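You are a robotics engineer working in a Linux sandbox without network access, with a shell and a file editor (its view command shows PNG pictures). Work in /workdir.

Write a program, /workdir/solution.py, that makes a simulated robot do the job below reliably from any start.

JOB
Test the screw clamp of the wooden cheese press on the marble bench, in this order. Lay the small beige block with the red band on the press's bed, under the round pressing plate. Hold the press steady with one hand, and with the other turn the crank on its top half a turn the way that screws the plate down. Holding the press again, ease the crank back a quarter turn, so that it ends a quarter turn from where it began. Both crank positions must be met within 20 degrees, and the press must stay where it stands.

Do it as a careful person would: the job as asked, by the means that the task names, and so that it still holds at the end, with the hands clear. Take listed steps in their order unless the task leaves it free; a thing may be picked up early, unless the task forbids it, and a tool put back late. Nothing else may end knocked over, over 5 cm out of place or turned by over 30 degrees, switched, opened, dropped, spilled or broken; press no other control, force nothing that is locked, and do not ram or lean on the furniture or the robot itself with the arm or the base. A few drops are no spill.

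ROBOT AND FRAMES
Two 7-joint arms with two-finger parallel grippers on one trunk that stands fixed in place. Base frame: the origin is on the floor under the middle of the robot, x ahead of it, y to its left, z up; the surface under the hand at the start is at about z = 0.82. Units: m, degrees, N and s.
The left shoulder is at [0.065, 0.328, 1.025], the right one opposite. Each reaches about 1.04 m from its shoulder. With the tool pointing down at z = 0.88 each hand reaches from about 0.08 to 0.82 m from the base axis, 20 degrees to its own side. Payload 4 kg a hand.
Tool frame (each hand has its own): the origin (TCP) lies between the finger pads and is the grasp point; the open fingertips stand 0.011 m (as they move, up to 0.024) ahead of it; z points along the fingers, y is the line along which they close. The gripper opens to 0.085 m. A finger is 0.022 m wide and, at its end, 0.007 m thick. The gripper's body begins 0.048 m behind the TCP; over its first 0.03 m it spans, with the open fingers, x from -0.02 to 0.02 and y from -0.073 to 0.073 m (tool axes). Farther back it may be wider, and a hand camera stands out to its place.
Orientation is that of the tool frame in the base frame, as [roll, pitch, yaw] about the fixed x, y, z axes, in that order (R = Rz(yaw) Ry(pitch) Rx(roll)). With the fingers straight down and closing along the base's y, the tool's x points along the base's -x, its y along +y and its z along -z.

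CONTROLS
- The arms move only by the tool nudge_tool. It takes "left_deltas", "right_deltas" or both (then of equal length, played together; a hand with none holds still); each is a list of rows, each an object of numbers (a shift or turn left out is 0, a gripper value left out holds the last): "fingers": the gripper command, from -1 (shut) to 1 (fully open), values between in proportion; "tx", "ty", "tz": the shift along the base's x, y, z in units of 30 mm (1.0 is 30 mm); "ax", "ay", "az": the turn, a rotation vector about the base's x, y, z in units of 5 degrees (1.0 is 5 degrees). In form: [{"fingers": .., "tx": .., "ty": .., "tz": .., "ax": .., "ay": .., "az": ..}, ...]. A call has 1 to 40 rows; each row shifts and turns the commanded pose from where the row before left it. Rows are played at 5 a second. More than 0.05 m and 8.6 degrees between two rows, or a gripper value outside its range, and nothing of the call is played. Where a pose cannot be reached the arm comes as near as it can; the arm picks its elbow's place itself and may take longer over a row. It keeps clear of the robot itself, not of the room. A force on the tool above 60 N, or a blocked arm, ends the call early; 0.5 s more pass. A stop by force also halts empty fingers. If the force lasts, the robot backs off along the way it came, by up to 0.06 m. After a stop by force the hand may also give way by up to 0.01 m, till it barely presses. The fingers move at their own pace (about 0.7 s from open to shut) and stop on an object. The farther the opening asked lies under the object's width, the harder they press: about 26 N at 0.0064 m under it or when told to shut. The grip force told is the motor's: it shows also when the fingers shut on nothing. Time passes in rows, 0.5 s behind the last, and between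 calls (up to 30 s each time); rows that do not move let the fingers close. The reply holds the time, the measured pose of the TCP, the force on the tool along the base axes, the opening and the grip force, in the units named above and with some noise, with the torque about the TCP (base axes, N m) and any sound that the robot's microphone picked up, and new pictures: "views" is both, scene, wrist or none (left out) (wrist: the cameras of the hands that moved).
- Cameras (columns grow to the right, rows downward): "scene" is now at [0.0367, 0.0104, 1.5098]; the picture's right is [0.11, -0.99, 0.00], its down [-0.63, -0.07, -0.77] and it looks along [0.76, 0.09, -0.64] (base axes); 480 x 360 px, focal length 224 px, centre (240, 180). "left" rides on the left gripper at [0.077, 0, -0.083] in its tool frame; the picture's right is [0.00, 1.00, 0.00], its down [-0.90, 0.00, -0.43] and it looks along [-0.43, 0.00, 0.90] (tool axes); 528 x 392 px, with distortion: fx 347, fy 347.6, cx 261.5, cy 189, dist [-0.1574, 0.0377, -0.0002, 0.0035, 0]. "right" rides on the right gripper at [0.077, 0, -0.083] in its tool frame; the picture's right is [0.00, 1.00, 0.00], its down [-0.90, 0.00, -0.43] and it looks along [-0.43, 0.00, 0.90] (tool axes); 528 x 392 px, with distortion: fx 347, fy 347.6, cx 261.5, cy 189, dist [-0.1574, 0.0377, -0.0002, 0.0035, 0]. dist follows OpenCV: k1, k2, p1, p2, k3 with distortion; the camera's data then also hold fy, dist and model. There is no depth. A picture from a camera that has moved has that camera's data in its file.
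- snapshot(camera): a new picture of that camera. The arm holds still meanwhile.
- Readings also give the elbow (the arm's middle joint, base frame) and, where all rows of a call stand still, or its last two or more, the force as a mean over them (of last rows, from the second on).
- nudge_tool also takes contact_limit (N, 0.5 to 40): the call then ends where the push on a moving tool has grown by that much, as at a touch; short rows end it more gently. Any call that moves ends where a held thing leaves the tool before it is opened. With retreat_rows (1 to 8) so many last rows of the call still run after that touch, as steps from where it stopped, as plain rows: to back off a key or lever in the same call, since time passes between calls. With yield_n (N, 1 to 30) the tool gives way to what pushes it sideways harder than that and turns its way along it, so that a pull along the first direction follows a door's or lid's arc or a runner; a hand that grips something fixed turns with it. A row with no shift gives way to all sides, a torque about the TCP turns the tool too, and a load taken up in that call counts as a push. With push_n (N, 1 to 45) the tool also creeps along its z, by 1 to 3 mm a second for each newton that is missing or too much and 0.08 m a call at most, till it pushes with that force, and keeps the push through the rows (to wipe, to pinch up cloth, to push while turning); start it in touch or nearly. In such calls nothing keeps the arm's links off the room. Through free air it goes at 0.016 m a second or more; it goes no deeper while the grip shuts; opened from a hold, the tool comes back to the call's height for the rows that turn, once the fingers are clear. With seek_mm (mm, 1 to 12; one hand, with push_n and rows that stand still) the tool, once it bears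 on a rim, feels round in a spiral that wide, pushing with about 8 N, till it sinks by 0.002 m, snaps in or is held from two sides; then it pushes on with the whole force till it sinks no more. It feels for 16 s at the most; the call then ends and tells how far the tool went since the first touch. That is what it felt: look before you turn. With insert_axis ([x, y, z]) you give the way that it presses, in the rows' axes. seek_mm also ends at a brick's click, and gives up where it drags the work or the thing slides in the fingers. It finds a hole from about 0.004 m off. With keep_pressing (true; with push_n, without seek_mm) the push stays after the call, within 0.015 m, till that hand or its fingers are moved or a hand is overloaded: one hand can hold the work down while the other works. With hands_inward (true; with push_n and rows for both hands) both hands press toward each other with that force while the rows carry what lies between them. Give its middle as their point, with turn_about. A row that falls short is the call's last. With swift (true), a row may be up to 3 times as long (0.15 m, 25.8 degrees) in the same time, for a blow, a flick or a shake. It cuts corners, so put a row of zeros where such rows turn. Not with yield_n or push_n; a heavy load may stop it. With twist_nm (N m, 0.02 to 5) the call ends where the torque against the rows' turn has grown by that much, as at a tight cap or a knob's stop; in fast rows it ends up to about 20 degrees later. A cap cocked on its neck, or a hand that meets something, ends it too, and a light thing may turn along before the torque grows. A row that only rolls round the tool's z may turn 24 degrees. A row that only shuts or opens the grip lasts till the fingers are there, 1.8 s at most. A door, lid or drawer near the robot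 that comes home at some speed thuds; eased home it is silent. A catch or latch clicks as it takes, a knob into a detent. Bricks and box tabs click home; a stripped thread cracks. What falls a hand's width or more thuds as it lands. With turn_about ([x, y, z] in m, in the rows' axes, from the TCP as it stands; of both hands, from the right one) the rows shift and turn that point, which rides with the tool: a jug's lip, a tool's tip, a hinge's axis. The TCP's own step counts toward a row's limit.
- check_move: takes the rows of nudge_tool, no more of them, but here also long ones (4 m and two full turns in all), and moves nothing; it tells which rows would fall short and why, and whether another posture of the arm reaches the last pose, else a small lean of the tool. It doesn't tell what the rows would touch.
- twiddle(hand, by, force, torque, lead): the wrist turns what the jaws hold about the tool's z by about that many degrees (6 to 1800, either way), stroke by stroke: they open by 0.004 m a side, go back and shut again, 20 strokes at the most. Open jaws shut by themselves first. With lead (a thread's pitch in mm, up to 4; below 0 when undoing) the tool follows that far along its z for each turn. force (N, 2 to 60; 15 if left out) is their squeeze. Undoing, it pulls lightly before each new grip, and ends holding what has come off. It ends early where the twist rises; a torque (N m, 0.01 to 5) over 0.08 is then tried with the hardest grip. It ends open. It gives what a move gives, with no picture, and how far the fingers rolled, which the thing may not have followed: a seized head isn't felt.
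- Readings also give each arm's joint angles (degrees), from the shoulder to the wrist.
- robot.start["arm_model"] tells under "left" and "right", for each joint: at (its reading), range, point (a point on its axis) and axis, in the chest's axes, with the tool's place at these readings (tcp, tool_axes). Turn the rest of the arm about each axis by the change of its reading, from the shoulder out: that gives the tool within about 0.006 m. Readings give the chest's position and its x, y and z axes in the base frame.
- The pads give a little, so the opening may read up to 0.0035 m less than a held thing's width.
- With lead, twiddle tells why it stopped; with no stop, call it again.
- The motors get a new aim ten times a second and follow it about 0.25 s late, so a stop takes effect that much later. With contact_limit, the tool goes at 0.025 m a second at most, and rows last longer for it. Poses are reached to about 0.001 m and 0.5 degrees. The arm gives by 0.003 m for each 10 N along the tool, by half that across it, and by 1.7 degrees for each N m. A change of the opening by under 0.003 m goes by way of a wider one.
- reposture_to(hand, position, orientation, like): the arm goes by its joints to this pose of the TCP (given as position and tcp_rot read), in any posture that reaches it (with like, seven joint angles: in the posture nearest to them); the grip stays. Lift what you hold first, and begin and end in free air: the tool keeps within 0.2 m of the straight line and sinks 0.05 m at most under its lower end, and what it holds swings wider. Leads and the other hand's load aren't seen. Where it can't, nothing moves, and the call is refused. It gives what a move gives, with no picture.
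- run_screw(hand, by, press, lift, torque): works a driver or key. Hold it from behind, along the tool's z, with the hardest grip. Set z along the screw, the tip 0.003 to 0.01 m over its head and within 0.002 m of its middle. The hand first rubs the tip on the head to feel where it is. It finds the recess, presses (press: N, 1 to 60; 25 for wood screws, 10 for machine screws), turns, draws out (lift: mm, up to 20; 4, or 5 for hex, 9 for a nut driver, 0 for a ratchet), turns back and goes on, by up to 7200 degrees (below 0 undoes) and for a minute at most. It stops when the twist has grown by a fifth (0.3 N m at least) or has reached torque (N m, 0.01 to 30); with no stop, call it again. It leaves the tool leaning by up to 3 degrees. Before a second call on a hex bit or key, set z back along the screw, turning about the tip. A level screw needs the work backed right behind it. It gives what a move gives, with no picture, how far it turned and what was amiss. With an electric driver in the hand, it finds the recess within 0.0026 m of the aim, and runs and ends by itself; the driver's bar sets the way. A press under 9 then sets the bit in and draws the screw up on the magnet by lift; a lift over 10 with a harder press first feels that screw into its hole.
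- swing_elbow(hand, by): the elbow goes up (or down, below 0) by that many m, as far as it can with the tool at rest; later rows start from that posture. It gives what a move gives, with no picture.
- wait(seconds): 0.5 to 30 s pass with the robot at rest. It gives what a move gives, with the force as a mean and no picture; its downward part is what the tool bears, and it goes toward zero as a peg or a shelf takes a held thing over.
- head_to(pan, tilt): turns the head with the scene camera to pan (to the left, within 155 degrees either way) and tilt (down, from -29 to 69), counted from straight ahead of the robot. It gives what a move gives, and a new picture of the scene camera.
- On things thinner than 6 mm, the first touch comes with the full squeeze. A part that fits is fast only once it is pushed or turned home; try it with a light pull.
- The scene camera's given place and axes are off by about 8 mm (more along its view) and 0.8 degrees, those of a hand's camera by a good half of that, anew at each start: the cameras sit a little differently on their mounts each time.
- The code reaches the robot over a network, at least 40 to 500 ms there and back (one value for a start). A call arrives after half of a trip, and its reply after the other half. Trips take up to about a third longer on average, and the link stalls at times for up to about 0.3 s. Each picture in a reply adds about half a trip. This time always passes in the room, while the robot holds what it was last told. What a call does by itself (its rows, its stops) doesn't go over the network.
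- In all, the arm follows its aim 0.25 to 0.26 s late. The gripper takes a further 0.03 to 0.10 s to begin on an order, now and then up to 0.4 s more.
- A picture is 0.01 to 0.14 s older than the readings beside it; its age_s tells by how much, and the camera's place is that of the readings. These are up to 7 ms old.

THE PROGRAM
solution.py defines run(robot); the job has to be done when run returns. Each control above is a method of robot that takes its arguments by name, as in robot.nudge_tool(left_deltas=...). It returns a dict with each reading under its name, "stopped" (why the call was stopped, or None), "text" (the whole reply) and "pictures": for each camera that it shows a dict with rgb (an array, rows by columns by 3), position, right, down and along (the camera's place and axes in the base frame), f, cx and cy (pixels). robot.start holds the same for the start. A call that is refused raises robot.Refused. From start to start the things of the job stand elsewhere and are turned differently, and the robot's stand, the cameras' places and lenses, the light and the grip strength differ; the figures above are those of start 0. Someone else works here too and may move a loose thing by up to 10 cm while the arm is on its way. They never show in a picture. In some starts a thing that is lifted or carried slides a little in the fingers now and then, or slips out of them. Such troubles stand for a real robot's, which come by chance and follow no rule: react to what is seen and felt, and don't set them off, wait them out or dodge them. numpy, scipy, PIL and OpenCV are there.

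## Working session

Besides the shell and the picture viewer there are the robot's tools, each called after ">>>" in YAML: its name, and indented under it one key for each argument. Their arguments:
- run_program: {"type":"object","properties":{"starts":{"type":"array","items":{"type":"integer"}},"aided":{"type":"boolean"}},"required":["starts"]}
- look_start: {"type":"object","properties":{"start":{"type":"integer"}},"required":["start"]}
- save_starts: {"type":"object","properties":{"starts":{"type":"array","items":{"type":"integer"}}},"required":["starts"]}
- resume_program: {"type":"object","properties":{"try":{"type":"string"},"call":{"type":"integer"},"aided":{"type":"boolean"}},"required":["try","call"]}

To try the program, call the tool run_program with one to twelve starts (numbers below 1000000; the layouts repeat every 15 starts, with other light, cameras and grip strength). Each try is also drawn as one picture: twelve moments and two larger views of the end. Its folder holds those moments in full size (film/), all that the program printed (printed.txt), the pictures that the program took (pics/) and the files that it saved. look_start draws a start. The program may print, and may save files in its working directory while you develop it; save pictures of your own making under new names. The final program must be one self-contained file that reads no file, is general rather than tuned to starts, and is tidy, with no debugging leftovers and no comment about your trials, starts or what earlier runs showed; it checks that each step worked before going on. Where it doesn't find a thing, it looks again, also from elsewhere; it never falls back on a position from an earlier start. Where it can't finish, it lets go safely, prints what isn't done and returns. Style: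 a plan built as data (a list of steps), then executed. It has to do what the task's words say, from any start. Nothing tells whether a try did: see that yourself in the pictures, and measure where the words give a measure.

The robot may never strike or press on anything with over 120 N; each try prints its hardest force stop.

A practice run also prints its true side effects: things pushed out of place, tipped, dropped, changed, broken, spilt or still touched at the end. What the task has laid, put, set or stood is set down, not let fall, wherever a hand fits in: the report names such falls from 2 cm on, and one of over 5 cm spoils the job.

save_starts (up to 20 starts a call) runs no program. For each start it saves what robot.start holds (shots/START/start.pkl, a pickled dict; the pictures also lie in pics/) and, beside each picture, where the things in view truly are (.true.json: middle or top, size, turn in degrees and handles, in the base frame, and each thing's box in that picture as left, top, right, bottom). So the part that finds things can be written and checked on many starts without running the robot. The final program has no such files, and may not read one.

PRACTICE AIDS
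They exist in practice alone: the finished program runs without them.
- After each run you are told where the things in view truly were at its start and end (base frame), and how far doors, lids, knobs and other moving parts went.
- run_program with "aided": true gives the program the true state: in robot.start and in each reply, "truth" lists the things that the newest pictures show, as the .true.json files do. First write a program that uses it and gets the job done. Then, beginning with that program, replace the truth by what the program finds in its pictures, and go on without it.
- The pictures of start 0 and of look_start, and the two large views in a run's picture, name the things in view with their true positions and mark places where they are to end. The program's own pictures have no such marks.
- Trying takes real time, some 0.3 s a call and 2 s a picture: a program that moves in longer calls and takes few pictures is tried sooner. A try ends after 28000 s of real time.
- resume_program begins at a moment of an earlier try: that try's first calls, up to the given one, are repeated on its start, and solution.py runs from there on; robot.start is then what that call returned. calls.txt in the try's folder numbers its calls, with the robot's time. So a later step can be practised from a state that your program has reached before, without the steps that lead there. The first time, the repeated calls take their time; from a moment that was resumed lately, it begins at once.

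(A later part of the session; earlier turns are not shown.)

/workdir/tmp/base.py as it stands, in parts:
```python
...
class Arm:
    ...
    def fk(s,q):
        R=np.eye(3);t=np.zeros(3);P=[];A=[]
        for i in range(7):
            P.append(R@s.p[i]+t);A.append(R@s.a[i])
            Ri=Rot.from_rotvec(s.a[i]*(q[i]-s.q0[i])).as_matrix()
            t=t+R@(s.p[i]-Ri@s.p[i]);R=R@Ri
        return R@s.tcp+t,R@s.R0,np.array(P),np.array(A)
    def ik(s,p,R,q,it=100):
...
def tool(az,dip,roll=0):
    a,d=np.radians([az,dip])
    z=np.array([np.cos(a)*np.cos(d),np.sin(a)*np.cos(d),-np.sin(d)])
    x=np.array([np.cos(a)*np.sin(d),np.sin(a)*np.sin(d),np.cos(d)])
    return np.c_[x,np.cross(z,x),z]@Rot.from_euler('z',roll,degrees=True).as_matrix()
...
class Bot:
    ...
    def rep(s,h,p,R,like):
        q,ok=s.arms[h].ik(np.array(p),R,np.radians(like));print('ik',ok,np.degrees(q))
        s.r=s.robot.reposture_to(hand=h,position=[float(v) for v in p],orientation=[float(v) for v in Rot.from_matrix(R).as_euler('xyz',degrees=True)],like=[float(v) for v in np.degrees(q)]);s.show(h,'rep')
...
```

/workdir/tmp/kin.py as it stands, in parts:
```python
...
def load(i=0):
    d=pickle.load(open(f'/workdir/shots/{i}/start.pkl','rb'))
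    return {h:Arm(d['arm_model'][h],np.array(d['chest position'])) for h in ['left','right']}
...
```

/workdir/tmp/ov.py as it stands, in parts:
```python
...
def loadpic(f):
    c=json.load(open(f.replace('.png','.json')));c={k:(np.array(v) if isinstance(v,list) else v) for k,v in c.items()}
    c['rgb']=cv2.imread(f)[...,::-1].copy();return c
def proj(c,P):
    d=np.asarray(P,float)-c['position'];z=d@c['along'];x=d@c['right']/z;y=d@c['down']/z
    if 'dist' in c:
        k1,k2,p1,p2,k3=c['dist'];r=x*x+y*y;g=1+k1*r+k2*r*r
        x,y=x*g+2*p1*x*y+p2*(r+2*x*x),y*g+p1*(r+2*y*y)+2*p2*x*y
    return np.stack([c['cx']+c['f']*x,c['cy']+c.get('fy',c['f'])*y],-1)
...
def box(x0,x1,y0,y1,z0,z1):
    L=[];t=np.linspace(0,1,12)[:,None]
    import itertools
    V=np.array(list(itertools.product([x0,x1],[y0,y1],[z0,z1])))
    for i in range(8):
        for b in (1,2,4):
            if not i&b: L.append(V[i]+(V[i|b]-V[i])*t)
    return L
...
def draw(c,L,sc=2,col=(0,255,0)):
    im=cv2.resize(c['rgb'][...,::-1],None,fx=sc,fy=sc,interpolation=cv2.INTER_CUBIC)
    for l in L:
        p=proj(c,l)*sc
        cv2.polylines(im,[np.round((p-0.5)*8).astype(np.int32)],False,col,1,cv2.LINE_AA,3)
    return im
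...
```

View /workdir/tmp/m.png

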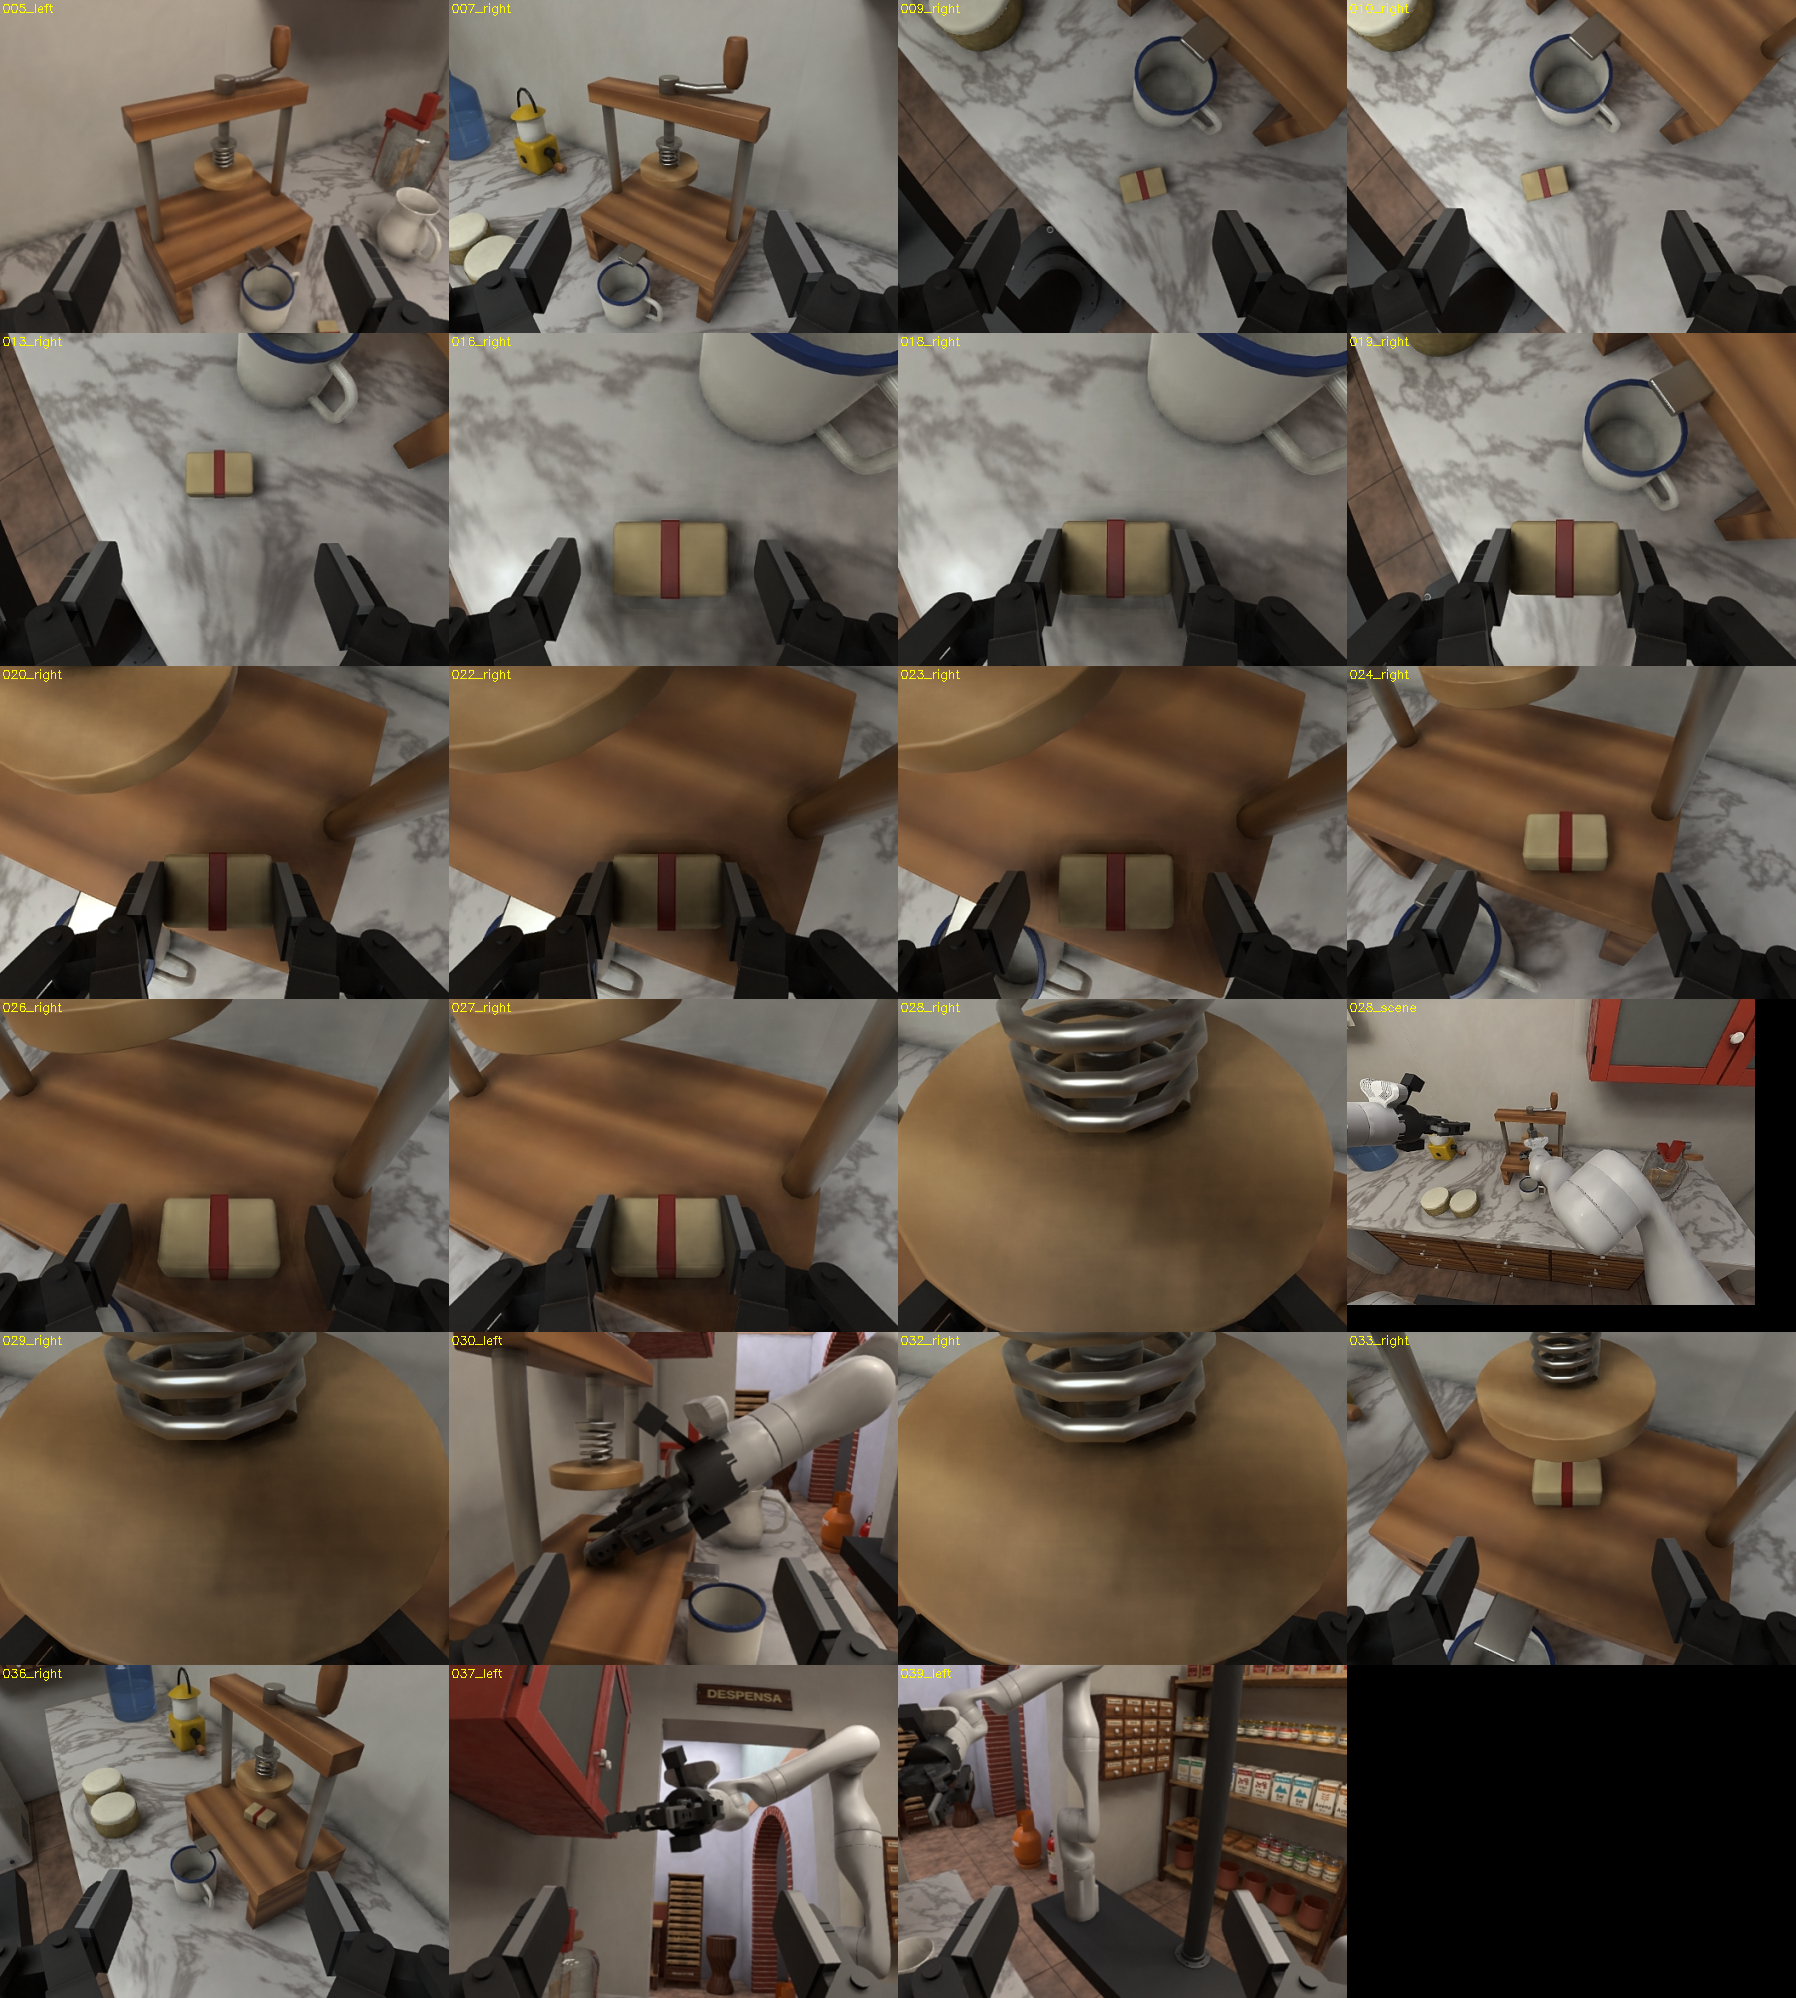

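```bash
cd /workdir; cat > tmp/col.py <<'E'
import sys;sys.path.insert(0,'tmp')
from ov import *
import pickle
from scipy.ndimage import map_coordinates
np.set_printoptions(precision=2,suppress=True,linewidth=200)
def samp(c,P):
    uv=proj(c,P)-.5
    ok=(uv>0).all(1)&(uv[:,0]<c['rgb'].shape[1]-1)&(uv[:,1]<c['rgb'].shape[0]-1)
    if not ok.any(): return np.full(3,np.nan)
    return np.median(c['rgb'][uv[ok,1].astype(int),uv[ok,0].astype(int)].astype(float),0)
def lc(v): return np.array([np.log(v[0]/v[1]),np.log(v[1]/v[2]),v[1]/100])
for i in range(20):
    d=pickle.load(open(f'shots/{i}/start.pkl','rb'));T=json.load(open(f'shots/{i}/pics/000_scene.true.json'))['things']
    P=np.array([t for t in T if t['name']=='cheese press'][0]['centre'])+[.018,0,-.985]
    s=''
    for cam in ['scene','left']:
        c=d['pictures'][cam];a=c['rgb'].reshape(-1,3).astype(float)+1
        m=(a.max(1)<1.45*a.min(1))&(a.min(1)>60)&(a.max(1)<250);g=np.median(a[m],0)
        g0=lc(g)
        s+=f'{cam} grey {g0} '
        g0[2]=0
        if cam=='scene':
            rng=np.random.default_rng(0)
            s+=f"bed {lc(samp(c,P+np.c_[rng.uniform(-.07,-.02,50),rng.uniform(-.09,.09,50),np.full(50,.935)]))-g0} marble {lc(samp(c,P+np.c_[rng.uniform(-.3,-.15,50),rng.uniform(-.2,.15,50),np.full(50,.82)]))-g0} wall {lc(samp(c,P+np.c_[np.full(50,.14),rng.uniform(-.2,.2,50),rng.uniform(1.2,1.3,50)]))-g0} "
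    print(i,s)
for n,pts in [('009',[(277,220),(288,218)]),('016',[(225,265),(260,265),(100,100)]),('023',[(225,265),(260,265),(260,150),(100,30)]),('024',[(235,200),(257,200),(235,232),(200,120),(180,20)]),('033',[(240,170),(260,170),(240,195),(260,250),(200,70),(260,135)])]:
    c=loadpic(f'runs/005_start0/pics/{n}_right.png')
    print(n,[(p,lc(np.median(c['rgb'][p[1]-1:p[1]+2,p[0]-1:p[0]+2].reshape(-1,3),0))) for p in pts])
# stereo
def und(c):
    K=np.array([[c['f'],0,c['cx']],[0,c['fy'],c['cy']],[0,0,1]]);return cv2.undistort(c['rgb'],K,c['dist'])
a,b=[loadpic(f'runs/005_start0/pics/{n}_right.png') for n in ('009','010')]
print((b['position']-a['position'])@np.c_[a['right'],a['down'],a['along']],a['along'],b['along'])
E
python3 tmp/col.py
```

```text
0 scene grey [0.05 0.08 1.33] bed [0.34 0.4  0.81] marble [-0.01 -0.02  1.49] wall [-0.    0.01  1.55] left grey [0.08 0.1  1.32] 
1 scene grey [0.08 0.05 1.36] bed [0.33 0.42 0.86] marble [-0.02  0.01  1.49] wall [-0.01  0.01  1.58] left grey [0.09 0.06 1.47] 
2 scene grey [0.11 0.1  1.42] bed [0.34 0.4  0.96] marble [ 0.01 -0.02  1.63] wall [0.01 0.03 1.66] left grey [0.13 0.11 1.4 ] 
3 scene grey [0.08 0.15 1.32] bed [0.35 0.42 0.79] marble [ 0.01 -0.03  1.4 ] wall [0.02 0.01 1.44] left grey [0.09 0.15 1.3 ] 
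4 scene grey [0.1 0.1 1.2] bed [0.35 0.42 0.73] marble [ 0.01 -0.01  1.28] wall [-0.01 -0.    1.4 ] left grey [0.1  0.11 1.29] 
5 scene grey [0.12 0.15 1.38] bed [0.37 0.43 0.79] marble [0.   0.01 1.33] wall [ 0.01 -0.01  1.5 ] left grey [0.09 0.13 1.34] 
6 scene grey [0.11 0.11 1.52] bed [0.35 0.42 0.95] marble [ 0.01 -0.01  1.58] wall [0.01 0.03 1.82] left grey [0.06 0.08 1.51] 
7 scene grey [0.06 0.08 1.23] bed [0.34 0.38 0.87] marble [-0.   -0.01  1.43] wall [-0.    0.01  1.62] left grey [0.08 0.08 1.06] 
8 scene grey [0.07 0.07 1.3 ] bed [0.35 0.42 0.78] marble [-0.   -0.    1.27] wall [-0.    0.01  1.46] left grey [0.04 0.08 1.27] 
9 scene grey [0.15 0.15 1.33] bed [0.33 0.41 0.82] marble [-0.01 -0.02  1.45] wall [-0.01  0.02  1.49] left grey [0.12 0.19 1.28] 
10 scene grey [0.06 0.12 1.21] bed [0.35 0.42 0.69] marble [-0.   -0.03  1.25] wall [0.01 0.01 1.33] left grey [0.1  0.12 1.23] 
11 scene grey [0.08 0.08 1.31] bed [0.37 0.42 0.82] marble [ 0.   -0.01  1.43] wall [0.   0.01 1.46] left grey [0.07 0.08 1.38] 
12 scene grey [0.1  0.07 1.25] bed [0.33 0.43 0.86] marble [-0.01 -0.    1.49] wall [-0.    0.03  1.57] left grey [0.05 0.05 1.3 ] 
13 scene grey [0.05 0.07 1.5 ] bed [0.35 0.43 0.97] marble [-0.    0.    1.73] wall [0.01 0.03 1.83] left grey [0.1  0.1  1.54] 
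14 scene grey [0.08 0.11 1.35] bed [0.37 0.43 0.84] marble [ 0.01 -0.    1.5 ] wall [0.01 0.   1.58] left grey [0.1  0.08 1.61] 
15 scene grey [0.07 0.04 1.21] bed [0.36 0.43 0.64] marble [-0.    0.02  1.21] wall [-0.01  0.    1.48] left grey [0.07 0.05 1.46] 
16 scene grey [0.07 0.13 1.24] bed [0.36 0.44 0.7 ] marble [ 0.02 -0.01  1.14] wall [0.   0.   1.36] left grey [0.13 0.1  1.15] 
17 scene grey [0.06 0.05 1.41] bed [0.35 0.42 0.89] marble [0.03 0.01 1.39] wall [-0.01  0.02  1.72] left grey [0.1  0.08 1.56] 
18 scene grey [0.06 0.07 1.28] bed [0.34 0.43 0.81] marble [-0.01  0.    1.42] wall [-0.01 -0.02  1.45] left grey [0.06 0.05 1.17] 
19 scene grey [0.06 0.11 1.19] bed [0.34 0.41 0.72] marble [-0.   -0.02  1.21] wall [0.   0.02 1.33] left grey [0.08 0.09 1.24] 
009 [((277, 220), array([0.12, 0.35, 1.13])), ((288, 218), array([0.79, 0.05, 0.39]))]
016 [((225, 265), array([0.12, 0.35, 1.24])), ((260, 265), array([0.64, 0.04, 0.54])), ((100, 100), array([0.02, 0.05, 1.34]))]
023 [((225, 265), array([0.15, 0.38, 0.69])), ((260, 265), array([0.71, 0.07, 0.29])), ((260, 150), array([0.4 , 0.4 , 0.61])), ((100, 30), array([0.26, 0.41, 1.09]))]
024 [((235, 200), array([0.1 , 0.33, 1.31])), ((257, 200), array([1.  , 0.12, 0.36])), ((235, 232), array([0.13, 0.36, 0.86])), ((200, 120), array([0.39, 0.47, 0.77])), ((180, 20), array([0.29, 0.53, 0.85]))]
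033 [((240, 170), array([0.12, 0.34, 1.28])), ((260, 170), array([1.06, 0.13, 0.32])), ((240, 195), array([0.13, 0.35, 0.91])), ((260, 250), array([0.35, 0.47, 0.75])), ((200, 70), array([0.27, 0.45, 1.  ])), ((260, 135), array([0.33, 0.54, 0.82]))]
[ 0.05  0.   -0.  ] [ 0.06  0.06 -1.  ] [ 0.06  0.05 -1.  ]
```

```bash
cd /workdir; cat > tmp/fing.py <<'E'
import sys;sys.path.insert(0,'tmp')
from ov import *
from scipy.spatial.transform import Rotation as Rot
c=loadpic('runs/003_start7/pics/016_left.png')
R=Rot.from_euler('xyz',[-179.7,-70.0,-0.5],degrees=True).as_matrix();p=np.array([0.5488,0.1995,1.1992])
M=np.c_[c['right'],c['down'],c['along']];print((c['position']-p)@R,R.T@M)
M2=M@Rot.from_rotvec(np.radians([.2876,.3323,.0117])).as_matrix()
c=dict(c,position=c['position']+M@[-.00124,-.00158,.0088],right=M2[:,0],down=M2[:,1],along=M2[:,2])
L=[l@R.T+p for l in box(-.011,.011,.0426,.0496,-.0265,.011)+box(-.011,.011,-.0496,-.0426,-.0265,.011)]
im=draw(c,L,5);im0=draw(c,[],5);im=cv2.addWeighted(im,.5,im0,.5,0)
o=(255*(np.hstack([im[1250:,100:850],im[1250:,1850:2600]])/255)**.6).astype(np.uint8)
def und(c):
    K=np.array([[c['f'],0,c['cx']],[0,c['fy'],c['cy']],[0,0,1]]);return cv2.undistort(c['rgb'],K,c['dist'])
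a,b=[loadpic(f'runs/005_start0/pics/{n}_right.png') for n in ('009','010')]
A,B=und(a),und(b)
sg=cv2.StereoSGBM_create(32,96,7,P1=8*3*49,P2=32*3*49,disp12MaxDiff=1,uniquenessRatio=10,speckleWindowSize=100,speckleRange=1)
pad=lambda i:cv2.copyMakeBorder(i,0,0,128,0,cv2.BORDER_CONSTANT)
d=sg.compute(pad(A),pad(B))[:,128:]/16.
v,u=np.indices(d.shape);z=347*np.linalg.norm(b['position']-a['position'])/d
P=a['position']+z[...,None]*(a['along']+((u-a['cx'])/347)[...,None]*a['right']+((v-a['cy'])/347.6)[...,None]*a['down'])
h=cv2.applyColorMap(np.clip((P[...,2]-.80)/.15*255,0,255).astype(np.uint8),cv2.COLORMAP_JET);h[d<32]=0
print(np.median(P[...,2][d>32]))
s=cv2.resize(np.hstack([A[...,::-1],h]),(1500,557))
cv2.imwrite('tmp/m.png',np.vstack([o,s]))
E
python3 tmp/fing.py
```

```text
[ 0.07693787  0.00031395 -0.08216767] [[-4.89256545e-05 -9.02475444e-01 -4.30824207e-01]
 [ 1.00000671e+00  3.70720129e-04 -6.89415893e-04]
 [ 7.69578680e-04 -4.30829009e-01  9.02470641e-01]]
0.8226442829398343
```

View /workdir/tmp/m.png

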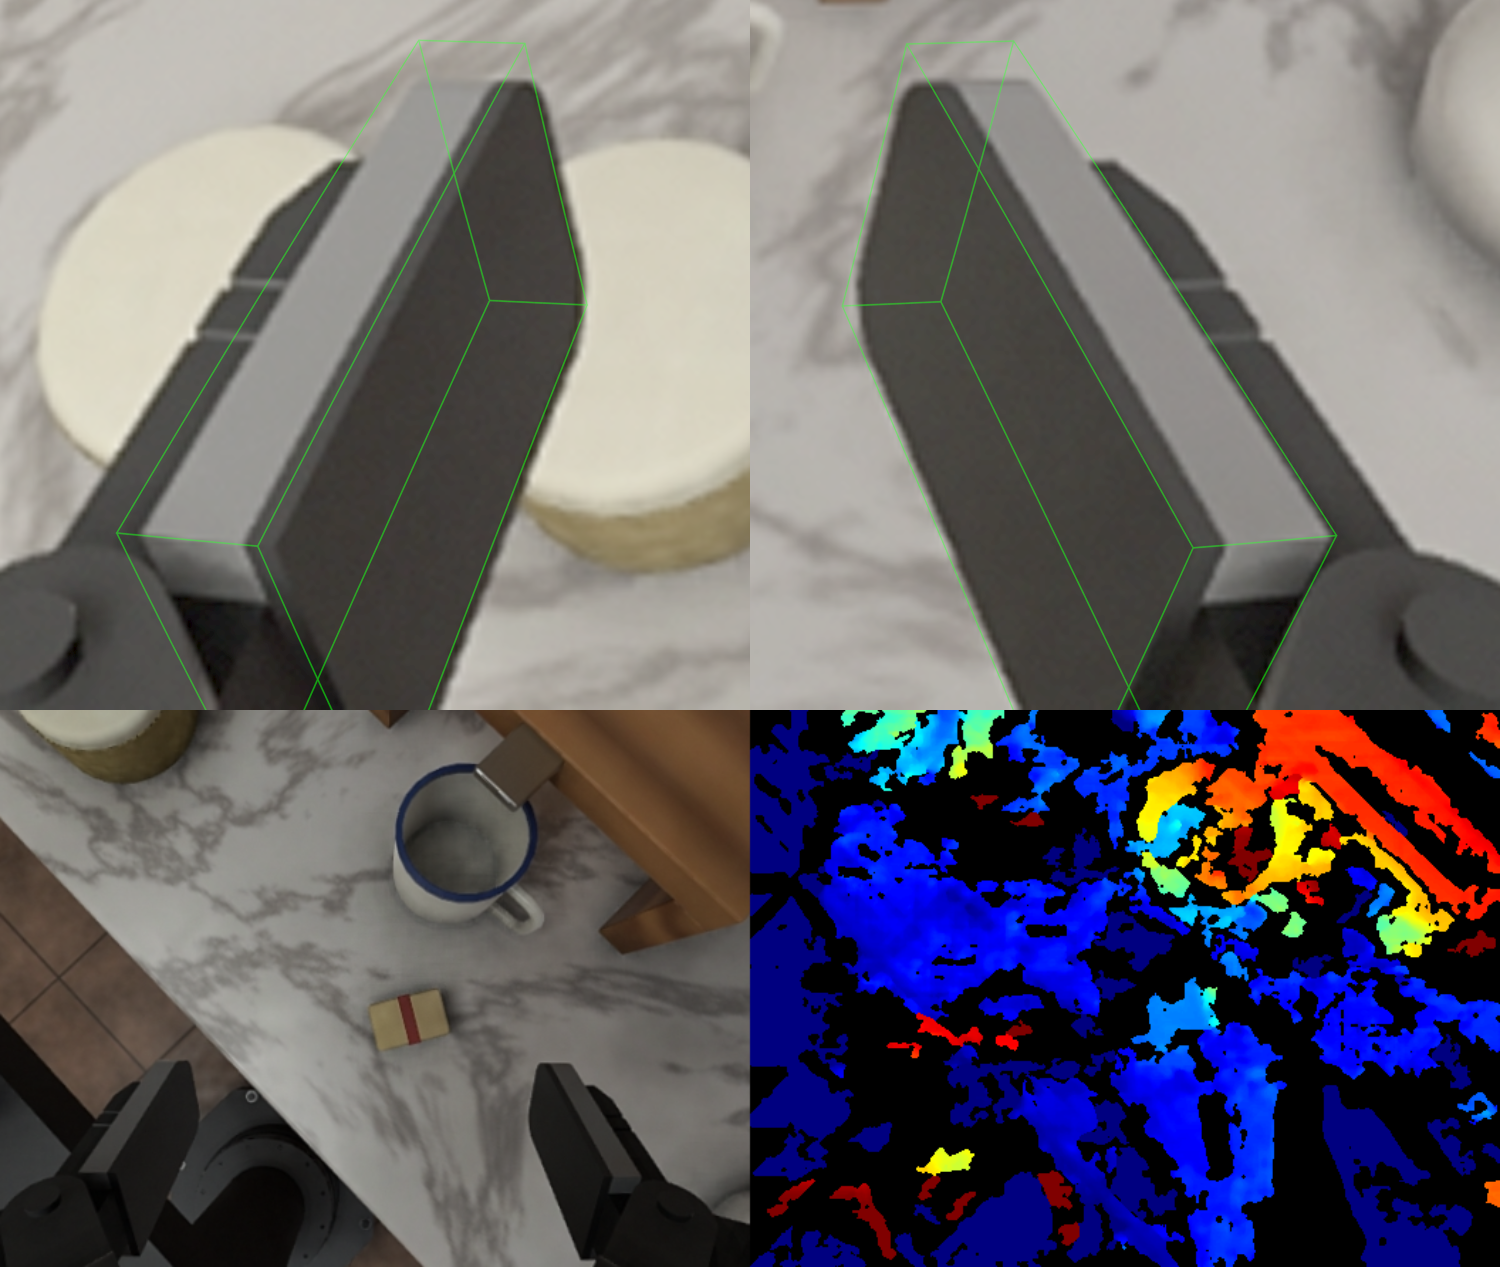

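```bash
cd /workdir; cat > tmp/post.py <<'E'
import sys;sys.path.insert(0,'tmp')
from base import *
import itertools
d=pickle.load(open('shots/0/start.pkl','rb'));A={h:Arm(d['arm_model'][h],np.array(d['chest position'])) for h in ['left','right']}
def bfk(s,q):
    N=len(q);R=np.tile(np.eye(3),(N,1,1));t=np.zeros((N,3));P=[];Ax=[]
    for i in range(7):
        P.append(R@s.p[i]+t);Ax.append(R@s.a[i])
        Ri=Rot.from_rotvec(np.outer(q[:,i]-s.q0[i],s.a[i])).as_matrix()
        R=R@Ri;t=P[-1]-R@s.p[i]
    return R@s.tcp+t,R@s.R0,np.stack(P,1),np.stack(Ax,1)
def follow(s,q,routes,n=14):
    N=len(q);err=np.zeros(N);marg=np.full(N,999.);ez=np.full(N,9.);pole=np.full(N,9.);jump=np.zeros(N)
    for k in range(len(routes[0])):
        p1=np.array([r[k][0] for r in routes]);R1=np.array([r[k][1] for r in routes])
        p0,R0,_,_=bfk(s,q);w=Rot.from_matrix(R1@R0.transpose(0,2,1)).as_rotvec()
        for t in np.linspace(0,1,n+1)[1:]:
            p=p0+(p1-p0)*t;R=Rot.from_rotvec(w*t).as_matrix()@R0;qa=q
            for it in range(3):
                pc,Rc,P,Ax=bfk(s,q)
                e=np.c_[p-pc,.3*Rot.from_matrix(R@Rc.transpose(0,2,1)).as_rotvec()]
                Jt=np.concatenate([np.cross(Ax,pc[:,None]-P),.3*Ax],2)
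                dq=(Jt@np.linalg.solve(Jt.transpose(0,2,1)@Jt+1e-4*np.eye(6),e[...,None]))[...,0]
                q=np.clip(q+np.clip(dq,-.4,.4),s.lim[:,0],s.lim[:,1])
            err=np.maximum(err,np.linalg.norm(e,axis=1));marg=np.minimum(marg,np.degrees(np.minimum(q-s.lim[:,0],s.lim[:,1]-q).min(1)))
            ez=np.minimum(ez,P[:,3,2]);pole=np.minimum(pole,np.linalg.norm(P[:,3,:2]-[-.03,0],axis=1));jump=np.maximum(jump,np.degrees(abs(q-qa).max(1)))
    return q,err,marg,ez,pole,jump
PS=[np.array([x,y,0]) for x,y in [(.67,.15),(.67,.05),(.72,.15),(.72,.05),(.77,.1),(.77,.05),(.92,.1)]]
def back(p,R,d): return p-d*R[:,2],R
def crank(P,s,a0,a1,dip):
    def hp(a): return P+[-0.09*np.sin(np.radians(a)),-0.09*np.cos(np.radians(a)),1.208],tool(a0+(a1-a0)*a/180,dip)
    return [back(*hp(0),.14)]+[hp(a) for a in range(0,181,30)]+[back(*hp(180),.14)]+[hp(a) for a in (180,150,120,90)]+[back(*hp(90),.14)]
def hold(P,s,az):
    p=(P+[0,s*.115,1.01],tool(-s*az,15));return [back(*p,.14),p,back(*p,.14)]
def homes():
    for (x,y,z),az,dip,sw in itertools.product([(.42,.3,1.2),(.42,.36,1.2)],[25,40],[20,35],[-45,-20,0,20,45]):
        yield np.array([x,y,z]),az,dip,sw
def posture(h,p,az,dip,sw):
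    s=1 if h=='left' else -1
    p=p*[1,s,1];R=tool(-s*az,dip);arm=A[h]
    rng=np.random.default_rng(0);out=[]
    S=np.array([.06,s*.33,1.025]);W=p-.31*R[:,2];n=(W-S)/np.linalg.norm(W-S)
    up=np.array([0,0,1])-n*n[2];up/=np.linalg.norm(up);side=np.cross(up,n)*s
    D=np.linalg.norm(W-S);al=(.421**2-.314**2+D*D)/2/D;r=np.sqrt(.421**2-al*al)
    E=S+al*n+r*(np.cos(np.radians(sw))*up+np.sin(np.radians(sw))*side)
    u=(E-S)/.421
    for sg in (1,-1):
      q1=-s*np.arctan2(sg*u[1],sg*u[0]);q2=sg*np.arccos(u[2]);best=None
      for q3 in range(-150,151,60):
        for q5,q6 in [(0,30),(0,-30),(80,40),(-80,40),(80,-40),(-80,-40)]:
            q,ok=arm.ik(p,R,np.r_[q1,q2,np.radians([q3,120,q5,q6,-q5])],30)
            if ok:
                c=np.linalg.norm(arm.fk(q)[2][3]-E)+.02*np.abs(q[[2,4,6]]).sum()
                if best is None or c<best[0]: best=(c,q)
      if best: out.append(best)
    return min(out,key=lambda t:t[0])[1],(p,R)
if __name__=='__main__':
    np.set_printoptions(precision=2)
    for p,az,dip,sw in homes():
        q,H=posture('left',p,az,dip,sw);o=f'{p} {az} {dip} {sw} {np.degrees(q).round()} {A["left"].fk(q)[2][3]}'
        for a0,a1,dp in [(-10,-40,15),(-20,-40,10)]:
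            r=follow(A['left'],np.tile(q,(len(PS),1)),[crank(P,1,a0,a1,dp)+[H] for P in PS],8)
            o+=f' | e{r[1].max():.3f} m{r[2].min():.0f} z{r[3].min():.2f} p{r[4].min():.2f} j{r[5].max():.0f}'
        r=follow(A['right'],np.tile(q,(len(PS),1)),[hold(P,-1,30)+[(H[0]*[1,-1,1],tool(az,dip))] for P in PS],8)
        o+=f' | e{r[1].max():.3f} m{r[2].min():.0f} z{r[3].min():.2f} p{r[4].min():.2f} j{r[5].max():.0f}'
        print(o,flush=True)
E
time python3 tmp/post.py
```

```text
[0.42 0.3  1.2 ] 25 20 -45 [-83. -25. -21. 132. 100. -86. -72.] [0.03 0.15 1.4 ] | e0.000 m2 z1.13 p0.03 j15 | e0.001 m3 z1.17 p0.03 j15 | e0.150 m2 z1.19 p0.12 j44
[0.42 0.3  1.2 ] 25 20 -20 [-66. -23. -12. 132. 101. -76. -74.] [-0.01  0.18  1.41] | e0.019 m0 z1.21 p0.01 j34 | e0.025 m10 z1.21 p0.01 j44 | e0.234 m1 z1.23 p0.16 j40
[0.42 0.3  1.2 ] 25 20 0 [-44. -23.   0. 133. 103. -64. -77.] [-0.06  0.22  1.41] | e0.240 m0 z1.28 p0.03 j53 | e0.008 m6 z1.21 p0.08 j32 | e0.062 m2 z1.24 p0.19 j43
[0.42 0.3  1.2 ] 25 20 20 [-13. -25.  18. 133. -72.  48.  98.] [-0.11  0.3   1.41] | e0.134 m0 z1.10 p0.12 j62 | e0.151 m0 z1.07 p0.13 j45 | e0.059 m0 z1.25 p0.30 j28
[0.42 0.3  1.2 ] 25 20 45 [ 24. -34.  33. 133. -52.  24.  77.] [-0.15  0.43  1.37] | e0.138 m0 z1.10 p0.23 j47 | e0.068 m0 z1.27 p0.24 j30 | e0.014 m0 z1.15 p0.43 j36
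[0.42 0.3  1.2 ] 25 35 -45 [-78. -26. -24. 119. -65.  81.  89.] [0.01 0.15 1.4 ] | e0.000 m6 z1.15 p0.01 j12 | e0.003 m6 z1.19 p0.01 j23 | e0.139 m0 z1.23 p0.12 j47
[0.42 0.3  1.2 ] 25 35 -20 [-69. -25. -20. 119. -63.  76.  87.] [-0.01  0.16  1.41] | e0.004 m5 z1.18 p0.01 j22 | e0.005 m4 z1.23 p0.01 j29 | e0.206 m0 z1.24 p0.14 j54
[0.42 0.3  1.2 ] 25 35 0 [-37. -22.  -3. 119. -55.  61.  77.] [-0.07  0.24  1.41] | e0.240 m0 z1.28 p0.04 j43 | e0.061 m3 z1.30 p0.09 j48 | e0.067 m0 z1.24 p0.20 j41
[0.42 0.3  1.2 ] 25 35 20 [ -5. -24.  14. 120. -41.  48.  63.] [-0.11  0.32  1.41] | e0.062 m0 z1.17 p0.08 j51 | e0.070 m0 z1.30 p0.25 j45 | e0.051 m0 z1.25 p0.30 j45
[0.42 0.3  1.2 ] 25 35 45 [ 40. -34.  31. 120.   1.  37.  20.] [-0.11  0.49  1.37] | e0.013 m0 z1.19 p0.11 j43 | e0.176 m0 z1.26 p0.19 j50 | e0.112 m0 z1.21 p0.16 j42
[0.42 0.3  1.2 ] 40 20 -45 [-105.  -14.  -42.  124.  105.  -97.  -62.] [0.08 0.22 1.43] | e0.017 m0 z1.08 p0.08 j17 | e0.017 m0 z1.12 p0.08 j11 | e0.037 m4 z1.20 p0.12 j38
[0.42 0.3  1.2 ] 40 20 -20 [-96. -13. -36. 124. 105. -94. -63.] [0.06 0.23 1.43] | e0.011 m0 z1.11 p0.07 j19 | e0.007 m0 z1.16 p0.06 j22 | e0.059 m3 z1.23 p0.13 j31
[0.42 0.3  1.2 ] 40 20 0 [-55. -10.  -5. 125. 108. -82. -66.] [0.01 0.27 1.44] | e0.071 m12 z1.20 p0.03 j43 | e0.037 m4 z1.18 p0.08 j46 | e0.008 m3 z1.24 p0.25 j31
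[0.42 0.3  1.2 ] 40 20 20 [  8. -18.  43. 127. -65.  63. 106.] [-0.06  0.35  1.43] | e0.134 m0 z1.09 p0.11 j59 | e0.216 m0 z1.19 p0.17 j45 | e0.030 m0 z1.24 p0.30 j20
[0.42 0.3  1.2 ] 40 20 45 [ 36. -30.  54. 127. -53.  44.  93.] [-0.1   0.46  1.39] | e0.134 m0 z1.09 p0.12 j69 | e0.204 m0 z1.19 p0.17 j38 | e0.176 m0 z1.18 p0.21 j34
[0.42 0.3  1.2 ] 40 35 -45 [-87. -16. -34. 113. -64.  90. 101.] [0.05 0.21 1.43] | e0.000 m1 z1.13 p0.04 j16 | e0.005 m3 z1.18 p0.03 j25 | e0.115 m0 z1.12 p0.13 j43
[0.42 0.3  1.2 ] 40 35 -20 [-72. -14. -24. 113. -61.  84.  98.] [0.02 0.23 1.43] | e0.034 m3 z1.18 p0.01 j32 | e0.001 m11 z1.24 p0.00 j25 | e0.089 m0 z1.24 p0.15 j43
[0.42 0.3  1.2 ] 40 35 0 [-45. -13.  -4. 114. -57.  77.  93.] [-0.01  0.27  1.43] | e0.110 m0 z1.24 p0.03 j39 | e0.128 m0 z1.07 p0.09 j64 | e0.069 m0 z1.24 p0.24 j36
[0.42 0.3  1.2 ] 40 35 20 [ 10. -18.  34. 115. -45.  61.  80.] [-0.07  0.36  1.43] | e0.063 m0 z1.24 p0.08 j64 | e0.083 m0 z1.25 p0.19 j65 | e0.029 m0 z1.24 p0.29 j30
[0.42 0.3  1.2 ] 40 35 45 [ 40. -29.  46. 115. -24.  49.  59.] [-0.09  0.47  1.39] | e0.047 m0 z1.24 p0.09 j69 | e0.074 m0 z1.25 p0.28 j43 | e0.007 m1 z1.15 p0.44 j29
[0.42 0.36 1.2 ] 25 20 -45 [-105.  -18.  -33.  127.  103.  -94.  -65.] [0.09 0.2  1.42] | e0.019 m0 z1.07 p0.08 j14 | e0.020 m0 z1.11 p0.08 j11 | e0.138 m2 z1.18 p0.13 j39
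[0.42 0.36 1.2 ] 25 20 -20 [-89. -16. -22. 128. 104. -87. -67.] [0.05 0.21 1.43] | e0.001 m2 z1.13 p0.04 j21 | e0.003 m3 z1.18 p0.03 j26 | e0.030 m2 z1.21 p0.14 j40
[0.42 0.36 1.2 ] 25 20 0 [-61. -15.  -2. 128. 106. -77. -69.] [0.   0.24 1.43] | e0.235 m0 z1.10 p0.00 j62 | e0.030 m8 z1.20 p0.05 j32 | e0.057 m2 z1.24 p0.22 j42
[0.42 0.36 1.2 ] 25 20 20 [-16. -19.  30. 129. -69.  60. 105.] [-0.07  0.3   1.42] | e0.134 m0 z1.10 p0.12 j47 | e0.186 m0 z1.07 p0.14 j63 | e0.056 m0 z1.25 p0.29 j29
[0.42 0.36 1.2 ] 25 20 45 [ 18. -30.  45. 130. -56.  40.  91.] [-0.14  0.4   1.39] | e0.134 m0 z1.10 p0.13 j41 | e0.110 m0 z1.23 p0.16 j53 | e0.093 m0 z1.19 p0.28 j35
[0.42 0.36 1.2 ] 25 35 -45 [-93. -20. -29. 115. -65.  87.  97.] [0.06 0.18 1.42] | e0.009 m0 z1.11 p0.07 j12 | e0.005 m0 z1.15 p0.05 j14 | e0.089 m0 z1.19 p0.12 j43
[0.42 0.36 1.2 ] 25 35 -20 [-77. -18. -20. 115. -62.  80.  94.] [0.02 0.2  1.42] | e0.009 m4 z1.17 p0.01 j25 | e0.015 m10 z1.22 p0.01 j34 | e0.146 m0 z1.24 p0.15 j46
[0.42 0.36 1.2 ] 25 35 0 [-51. -17.  -3. 116. -57.  71.  88.] [-0.02  0.24  1.43] | e0.128 m0 z1.25 p0.01 j69 | e0.128 m0 z1.07 p0.07 j41 | e0.071 m0 z1.24 p0.21 j40
[0.42 0.36 1.2 ] 25 35 20 [ -6. -21.  26. 117. -44.  56.  75.] [-0.09  0.32  1.42] | e0.062 m0 z1.22 p0.08 j37 | e0.070 m0 z1.28 p0.23 j54 | e0.047 m0 z1.25 p0.30 j37
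[0.42 0.36 1.2 ] 25 35 45 [ 22. -28.  38. 117. -26.  46.  56.] [-0.12  0.41  1.4 ] | e0.036 m0 z1.23 p0.09 j43 | e0.013 m0 z1.25 p0.25 j46 | e0.040 m1 z1.14 p0.39 j36
[0.42 0.36 1.2 ] 40 20 -45 [  54.   11.  125.  121.  110. -103.  -57.] [0.12 0.27 1.44] | e0.034 m0 z1.04 p0.08 j16 | e0.033 m0 z1.06 p0.09 j12 | e0.002 m0 z1.13 p0.14 j25
[0.42 0.36 1.2 ] 40 20 -20 [  55.   11.  126.  121.  110. -103.  -57.] [0.12 0.27 1.44] | e0.034 m0 z1.04 p0.08 j16 | e0.033 m0 z1.07 p0.09 j12 | e0.006 m0 z1.13 p0.14 j26
[0.42 0.36 1.2 ] 40 20 0 [-69.  -3. -11. 119. 111. -89. -63.] [0.05 0.31 1.44] | e0.032 m14 z1.16 p0.01 j50 | e0.185 m7 z1.13 p0.05 j48 | e0.006 m3 z1.24 p0.27 j31
[0.42 0.36 1.2 ] 40 20 20 [ 22. -16.  66. 121. -60.  70. 109.] [-0.04  0.38  1.43] | e0.134 m0 z1.05 p0.11 j64 | e0.216 m0 z1.14 p0.17 j43 | e0.001 m0 z1.21 p0.28 j21
[0.42 0.36 1.2 ] 40 20 45 [ 41. -33.  67. 121. -45.  51.  93.] [-0.1   0.48  1.38] | e0.028 m5 z1.15 p0.15 j43 | e0.335 m0 z1.06 p0.17 j42 | e0.290 m0 z1.09 p0.18 j46
[0.42 0.36 1.2 ] 40 35 -45 [-109.  -10.  -48.  108.  -61.   94.  106.] [0.08 0.25 1.44] | e0.019 m0 z1.07 p0.08 j15 | e0.020 m0 z1.11 p0.08 j11 | e0.048 m4 z1.12 p0.12 j31
[0.42 0.36 1.2 ] 40 35 -20 [-108.  -10.  -47.  108.  -61.   94.  106.] [0.08 0.25 1.44] | e0.019 m0 z1.08 p0.08 j15 | e0.019 m0 z1.12 p0.08 j11 | e0.047 m0 z1.12 p0.12 j31
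[0.42 0.36 1.2 ] 40 35 0 [-58.  -7.  -7. 109. -56.  84. 100.] [0.03 0.29 1.44] | e0.022 m14 z1.26 p0.01 j46 | e0.129 m0 z1.07 p0.07 j66 | e0.073 m0 z1.24 p0.27 j40
[0.42 0.36 1.2 ] 40 35 20 [ 13. -15.  49. 110. -45.  70.  89.] [-0.04  0.36  1.43] | e0.133 m0 z1.20 p0.08 j68 | e0.084 m0 z1.21 p0.19 j63 | e0.018 m0 z1.24 p0.29 j29
[0.42 0.36 1.2 ] 40 35 45 [ 48. -34.  57. 111. -17.  53.  59.] [-0.09  0.51  1.38] | e0.063 m0 z1.20 p0.09 j69 | e0.107 m0 z1.20 p0.27 j47 | e0.001 m1 z1.18 p0.49 j23
real	0m41.540s
user	0m41.474s
sys	0m0.168s
```

```bash
cd /workdir; cat tmp/base.py > solution.py; cat >> solution.py <<'E'
def run(robot):
    b=Bot(robot)
    b.rep('left',[0.5,0.15,1.2],tool(-15,15),[15,15,0,110,0,-30,0])
E
```

```text
(no output)
```

>>> run_program:
  starts: [1,5]

```text
start 1: the program ran to its end; ended at 8 s after 1 calls; force stops 0; side effects: none; picture: runs/006_start1/film.png
truly, at the start (base frame, m): guava paste block middle [0.439, 0.065, 0.83], turned 126.0 degrees; cheese press bed top [0.72, 0.05, 0.935], turned -90.0 degrees; cheese press middle [0.702, 0.05, 0.985], turned -90.0 degrees; cheese press screw middle [0.72, -0.008, 1.185], turned to 0.0 degrees (shut 0.0, open 360.0); cream jug middle [0.529, -0.268, 0.883], turned 150.0 degrees; hooped curd middle [0.5, 0.3, 0.848], turned 90.0 degrees; hooped curd middle [0.5, 0.42, 0.848], turned 90.0 degrees; butter churn crank middle [0.68, -0.565, 1.03], turned to -0.0 degrees (shut 0.0, open 360.0); butter churn middle [0.687, -0.5, 0.95], turned -90.0 degrees; churn dasher middle [0.68, -0.5, 0.889], turned to -0.0 degrees (shut 0.0, open 360.0)
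truly, at the end (base frame, m): guava paste block middle [0.439, 0.065, 0.83], turned 126.0 degrees; cheese press bed top [0.72, 0.05, 0.935], turned -90.0 degrees; cheese press middle [0.702, 0.05, 0.985], turned -90.0 degrees; cheese press screw middle [0.72, -0.008, 1.185], turned to 0.0 degrees (shut 0.0, open 360.0); cheese press spindle middle [0.72, 0.05, 1.086], slid to 0.0 (shut 0.0, open 0.048); sprung follower of the cheese press middle [0.72, 0.05, 1.028], slid to -0.0 (shut 0.0, open 0.02); cream jug middle [0.529, -0.268, 0.883], turned 150.0 degrees; whey cup middle [0.585, 0.034, 0.858], turned -90.0 degrees; hooped curd middle [0.5, 0.3, 0.848], turned 90.0 degrees; butter churn crank middle [0.68, -0.565, 1.03], turned to -0.0 degrees (shut 0.0, open 360.0); butter churn middle [0.687, -0.5, 0.95], turned -90.0 degrees; churn dasher middle [0.68, -0.5, 0.889], turned to -0.0 degrees (shut 0.0, open 360.0); hooped curd middle [0.5, 0.42, 0.848], turned 90.0 degrees
truly, parts that move: cheese press screw turns from 0 (shut) to 360 (open) degrees: 0 at the start, 0 to 0 on the way, 0 at the end; butter churn crank turns from 0 (shut) to 360 (open) degrees: -0 at the start, -0 to -0 on the way, -0 at the end; churn dasher turns from 0 (shut) to 360 (open) degrees: -0 at the start, -0 to -0 on the way, -0 at the end; cheese press spindle slides from 0 (shut) to 48 (open) mm: 0 at the start, 0 to 0 on the way, 0 at the end; sprung follower of the cheese press slides from 0 (shut) to 20 (open) mm: -0 at the start, -0 to -0 on the way, -0 at the end
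ik True [ 17.4508 -12.4432 -12.6238 131.8007 -45.8078 -19.0267  37.6149]
rep left 7.7 None [0.5, 0.1502, 1.2] [-179.4, -74.8, -15.6] q [16.1, -12.6, -13.7, 131.6, -46.3, -18.4, 38.1] F [-1.2, -0.2, -0.2] T [0.01, -0.02, -0.01] w 0.0854 0.2 []

start 5: the program ran to its end; ended at 11 s after 1 calls; force stops 0; side effects: none; picture: runs/006_start5/film.png
truly, at the start (base frame, m): guava paste block middle [0.518, 0.11, 0.83], turned -134.0 degrees; cheese press bed top [0.77, 0.1, 0.935], turned -90.0 degrees; cheese press middle [0.752, 0.1, 0.985], turned -90.0 degrees; cheese press screw middle [0.77, 0.042, 1.185], turned to 0.0 degrees (shut 0.0, open 360.0); hooped curd middle [0.55, 0.35, 0.848], turned 90.0 degrees; cream jug middle [0.579, -0.218, 0.883], turned 150.0 degrees; hooped curd middle [0.55, 0.47, 0.848], turned 90.0 degrees; butter churn crank middle [0.73, -0.515, 1.03], turned to -0.0 degrees (shut 0.0, open 360.0); butter churn middle [0.737, -0.45, 0.95], turned -90.0 degrees; churn dasher middle [0.73, -0.45, 0.889], turned to -0.0 degrees (shut 0.0, open 360.0)
truly, at the end (base frame, m): guava paste block middle [0.518, 0.11, 0.83], turned -134.0 degrees; cheese press bed top [0.77, 0.1, 0.935], turned -90.0 degrees; cheese press middle [0.752, 0.1, 0.985], turned -90.0 degrees; cheese press screw middle [0.77, 0.042, 1.185], turned to 0.0 degrees (shut 0.0, open 360.0); cheese press spindle middle [0.77, 0.1, 1.086], slid to 0.0 (shut 0.0, open 0.048); sprung follower of the cheese press middle [0.77, 0.1, 1.028], slid to -0.0 (shut 0.0, open 0.02); cream jug middle [0.579, -0.218, 0.883], turned 150.0 degrees; whey cup middle [0.635, 0.084, 0.858], turned -90.0 degrees; hooped curd middle [0.55, 0.35, 0.848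], turned 90.0 degrees; butter churn crank middle [0.73, -0.515, 1.03], turned to -0.0 degrees (shut 0.0, open 360.0); butter churn middle [0.737, -0.45, 0.95], turned -90.0 degrees; churn dasher middle [0.73, -0.45, 0.889], turned to -0.0 degrees (shut 0.0, open 360.0)
truly, parts that move: cheese press screw turns from 0 (shut) to 360 (open) degrees: 0 at the start, 0 to 0 on the way, 0 at the end; butter churn crank turns from 0 (shut) to 360 (open) degrees: -0 at the start, -0 to -0 on the way, -0 at the end; churn dasher turns from 0 (shut) to 360 (open) degrees: -0 at the start, -0 to -0 on the way, -0 at the end; cheese press spindle slides from 0 (shut) to 48 (open) mm: 0 at the start, 0 to 0 on the way, 0 at the end; sprung follower of the cheese press slides from 0 (shut) to 20 (open) mm: -0 at the start, -0 to -0 on the way, -0 at the end
ik True [ 17.5577 -12.4345 -12.6609 131.827  -45.9916 -19.1361  37.7338]
rep left 10.3 None [0.4996, 0.1501, 1.1999] [179.5, -75.1, -14.6] q [17.7, -12.5, -12.3, 132.0, -44.9, -19.2, 36.7] F [-0.1, -0.8, -0.1] T [0.0, -0.07, 0.01] w 0.0851 0.1 []
```

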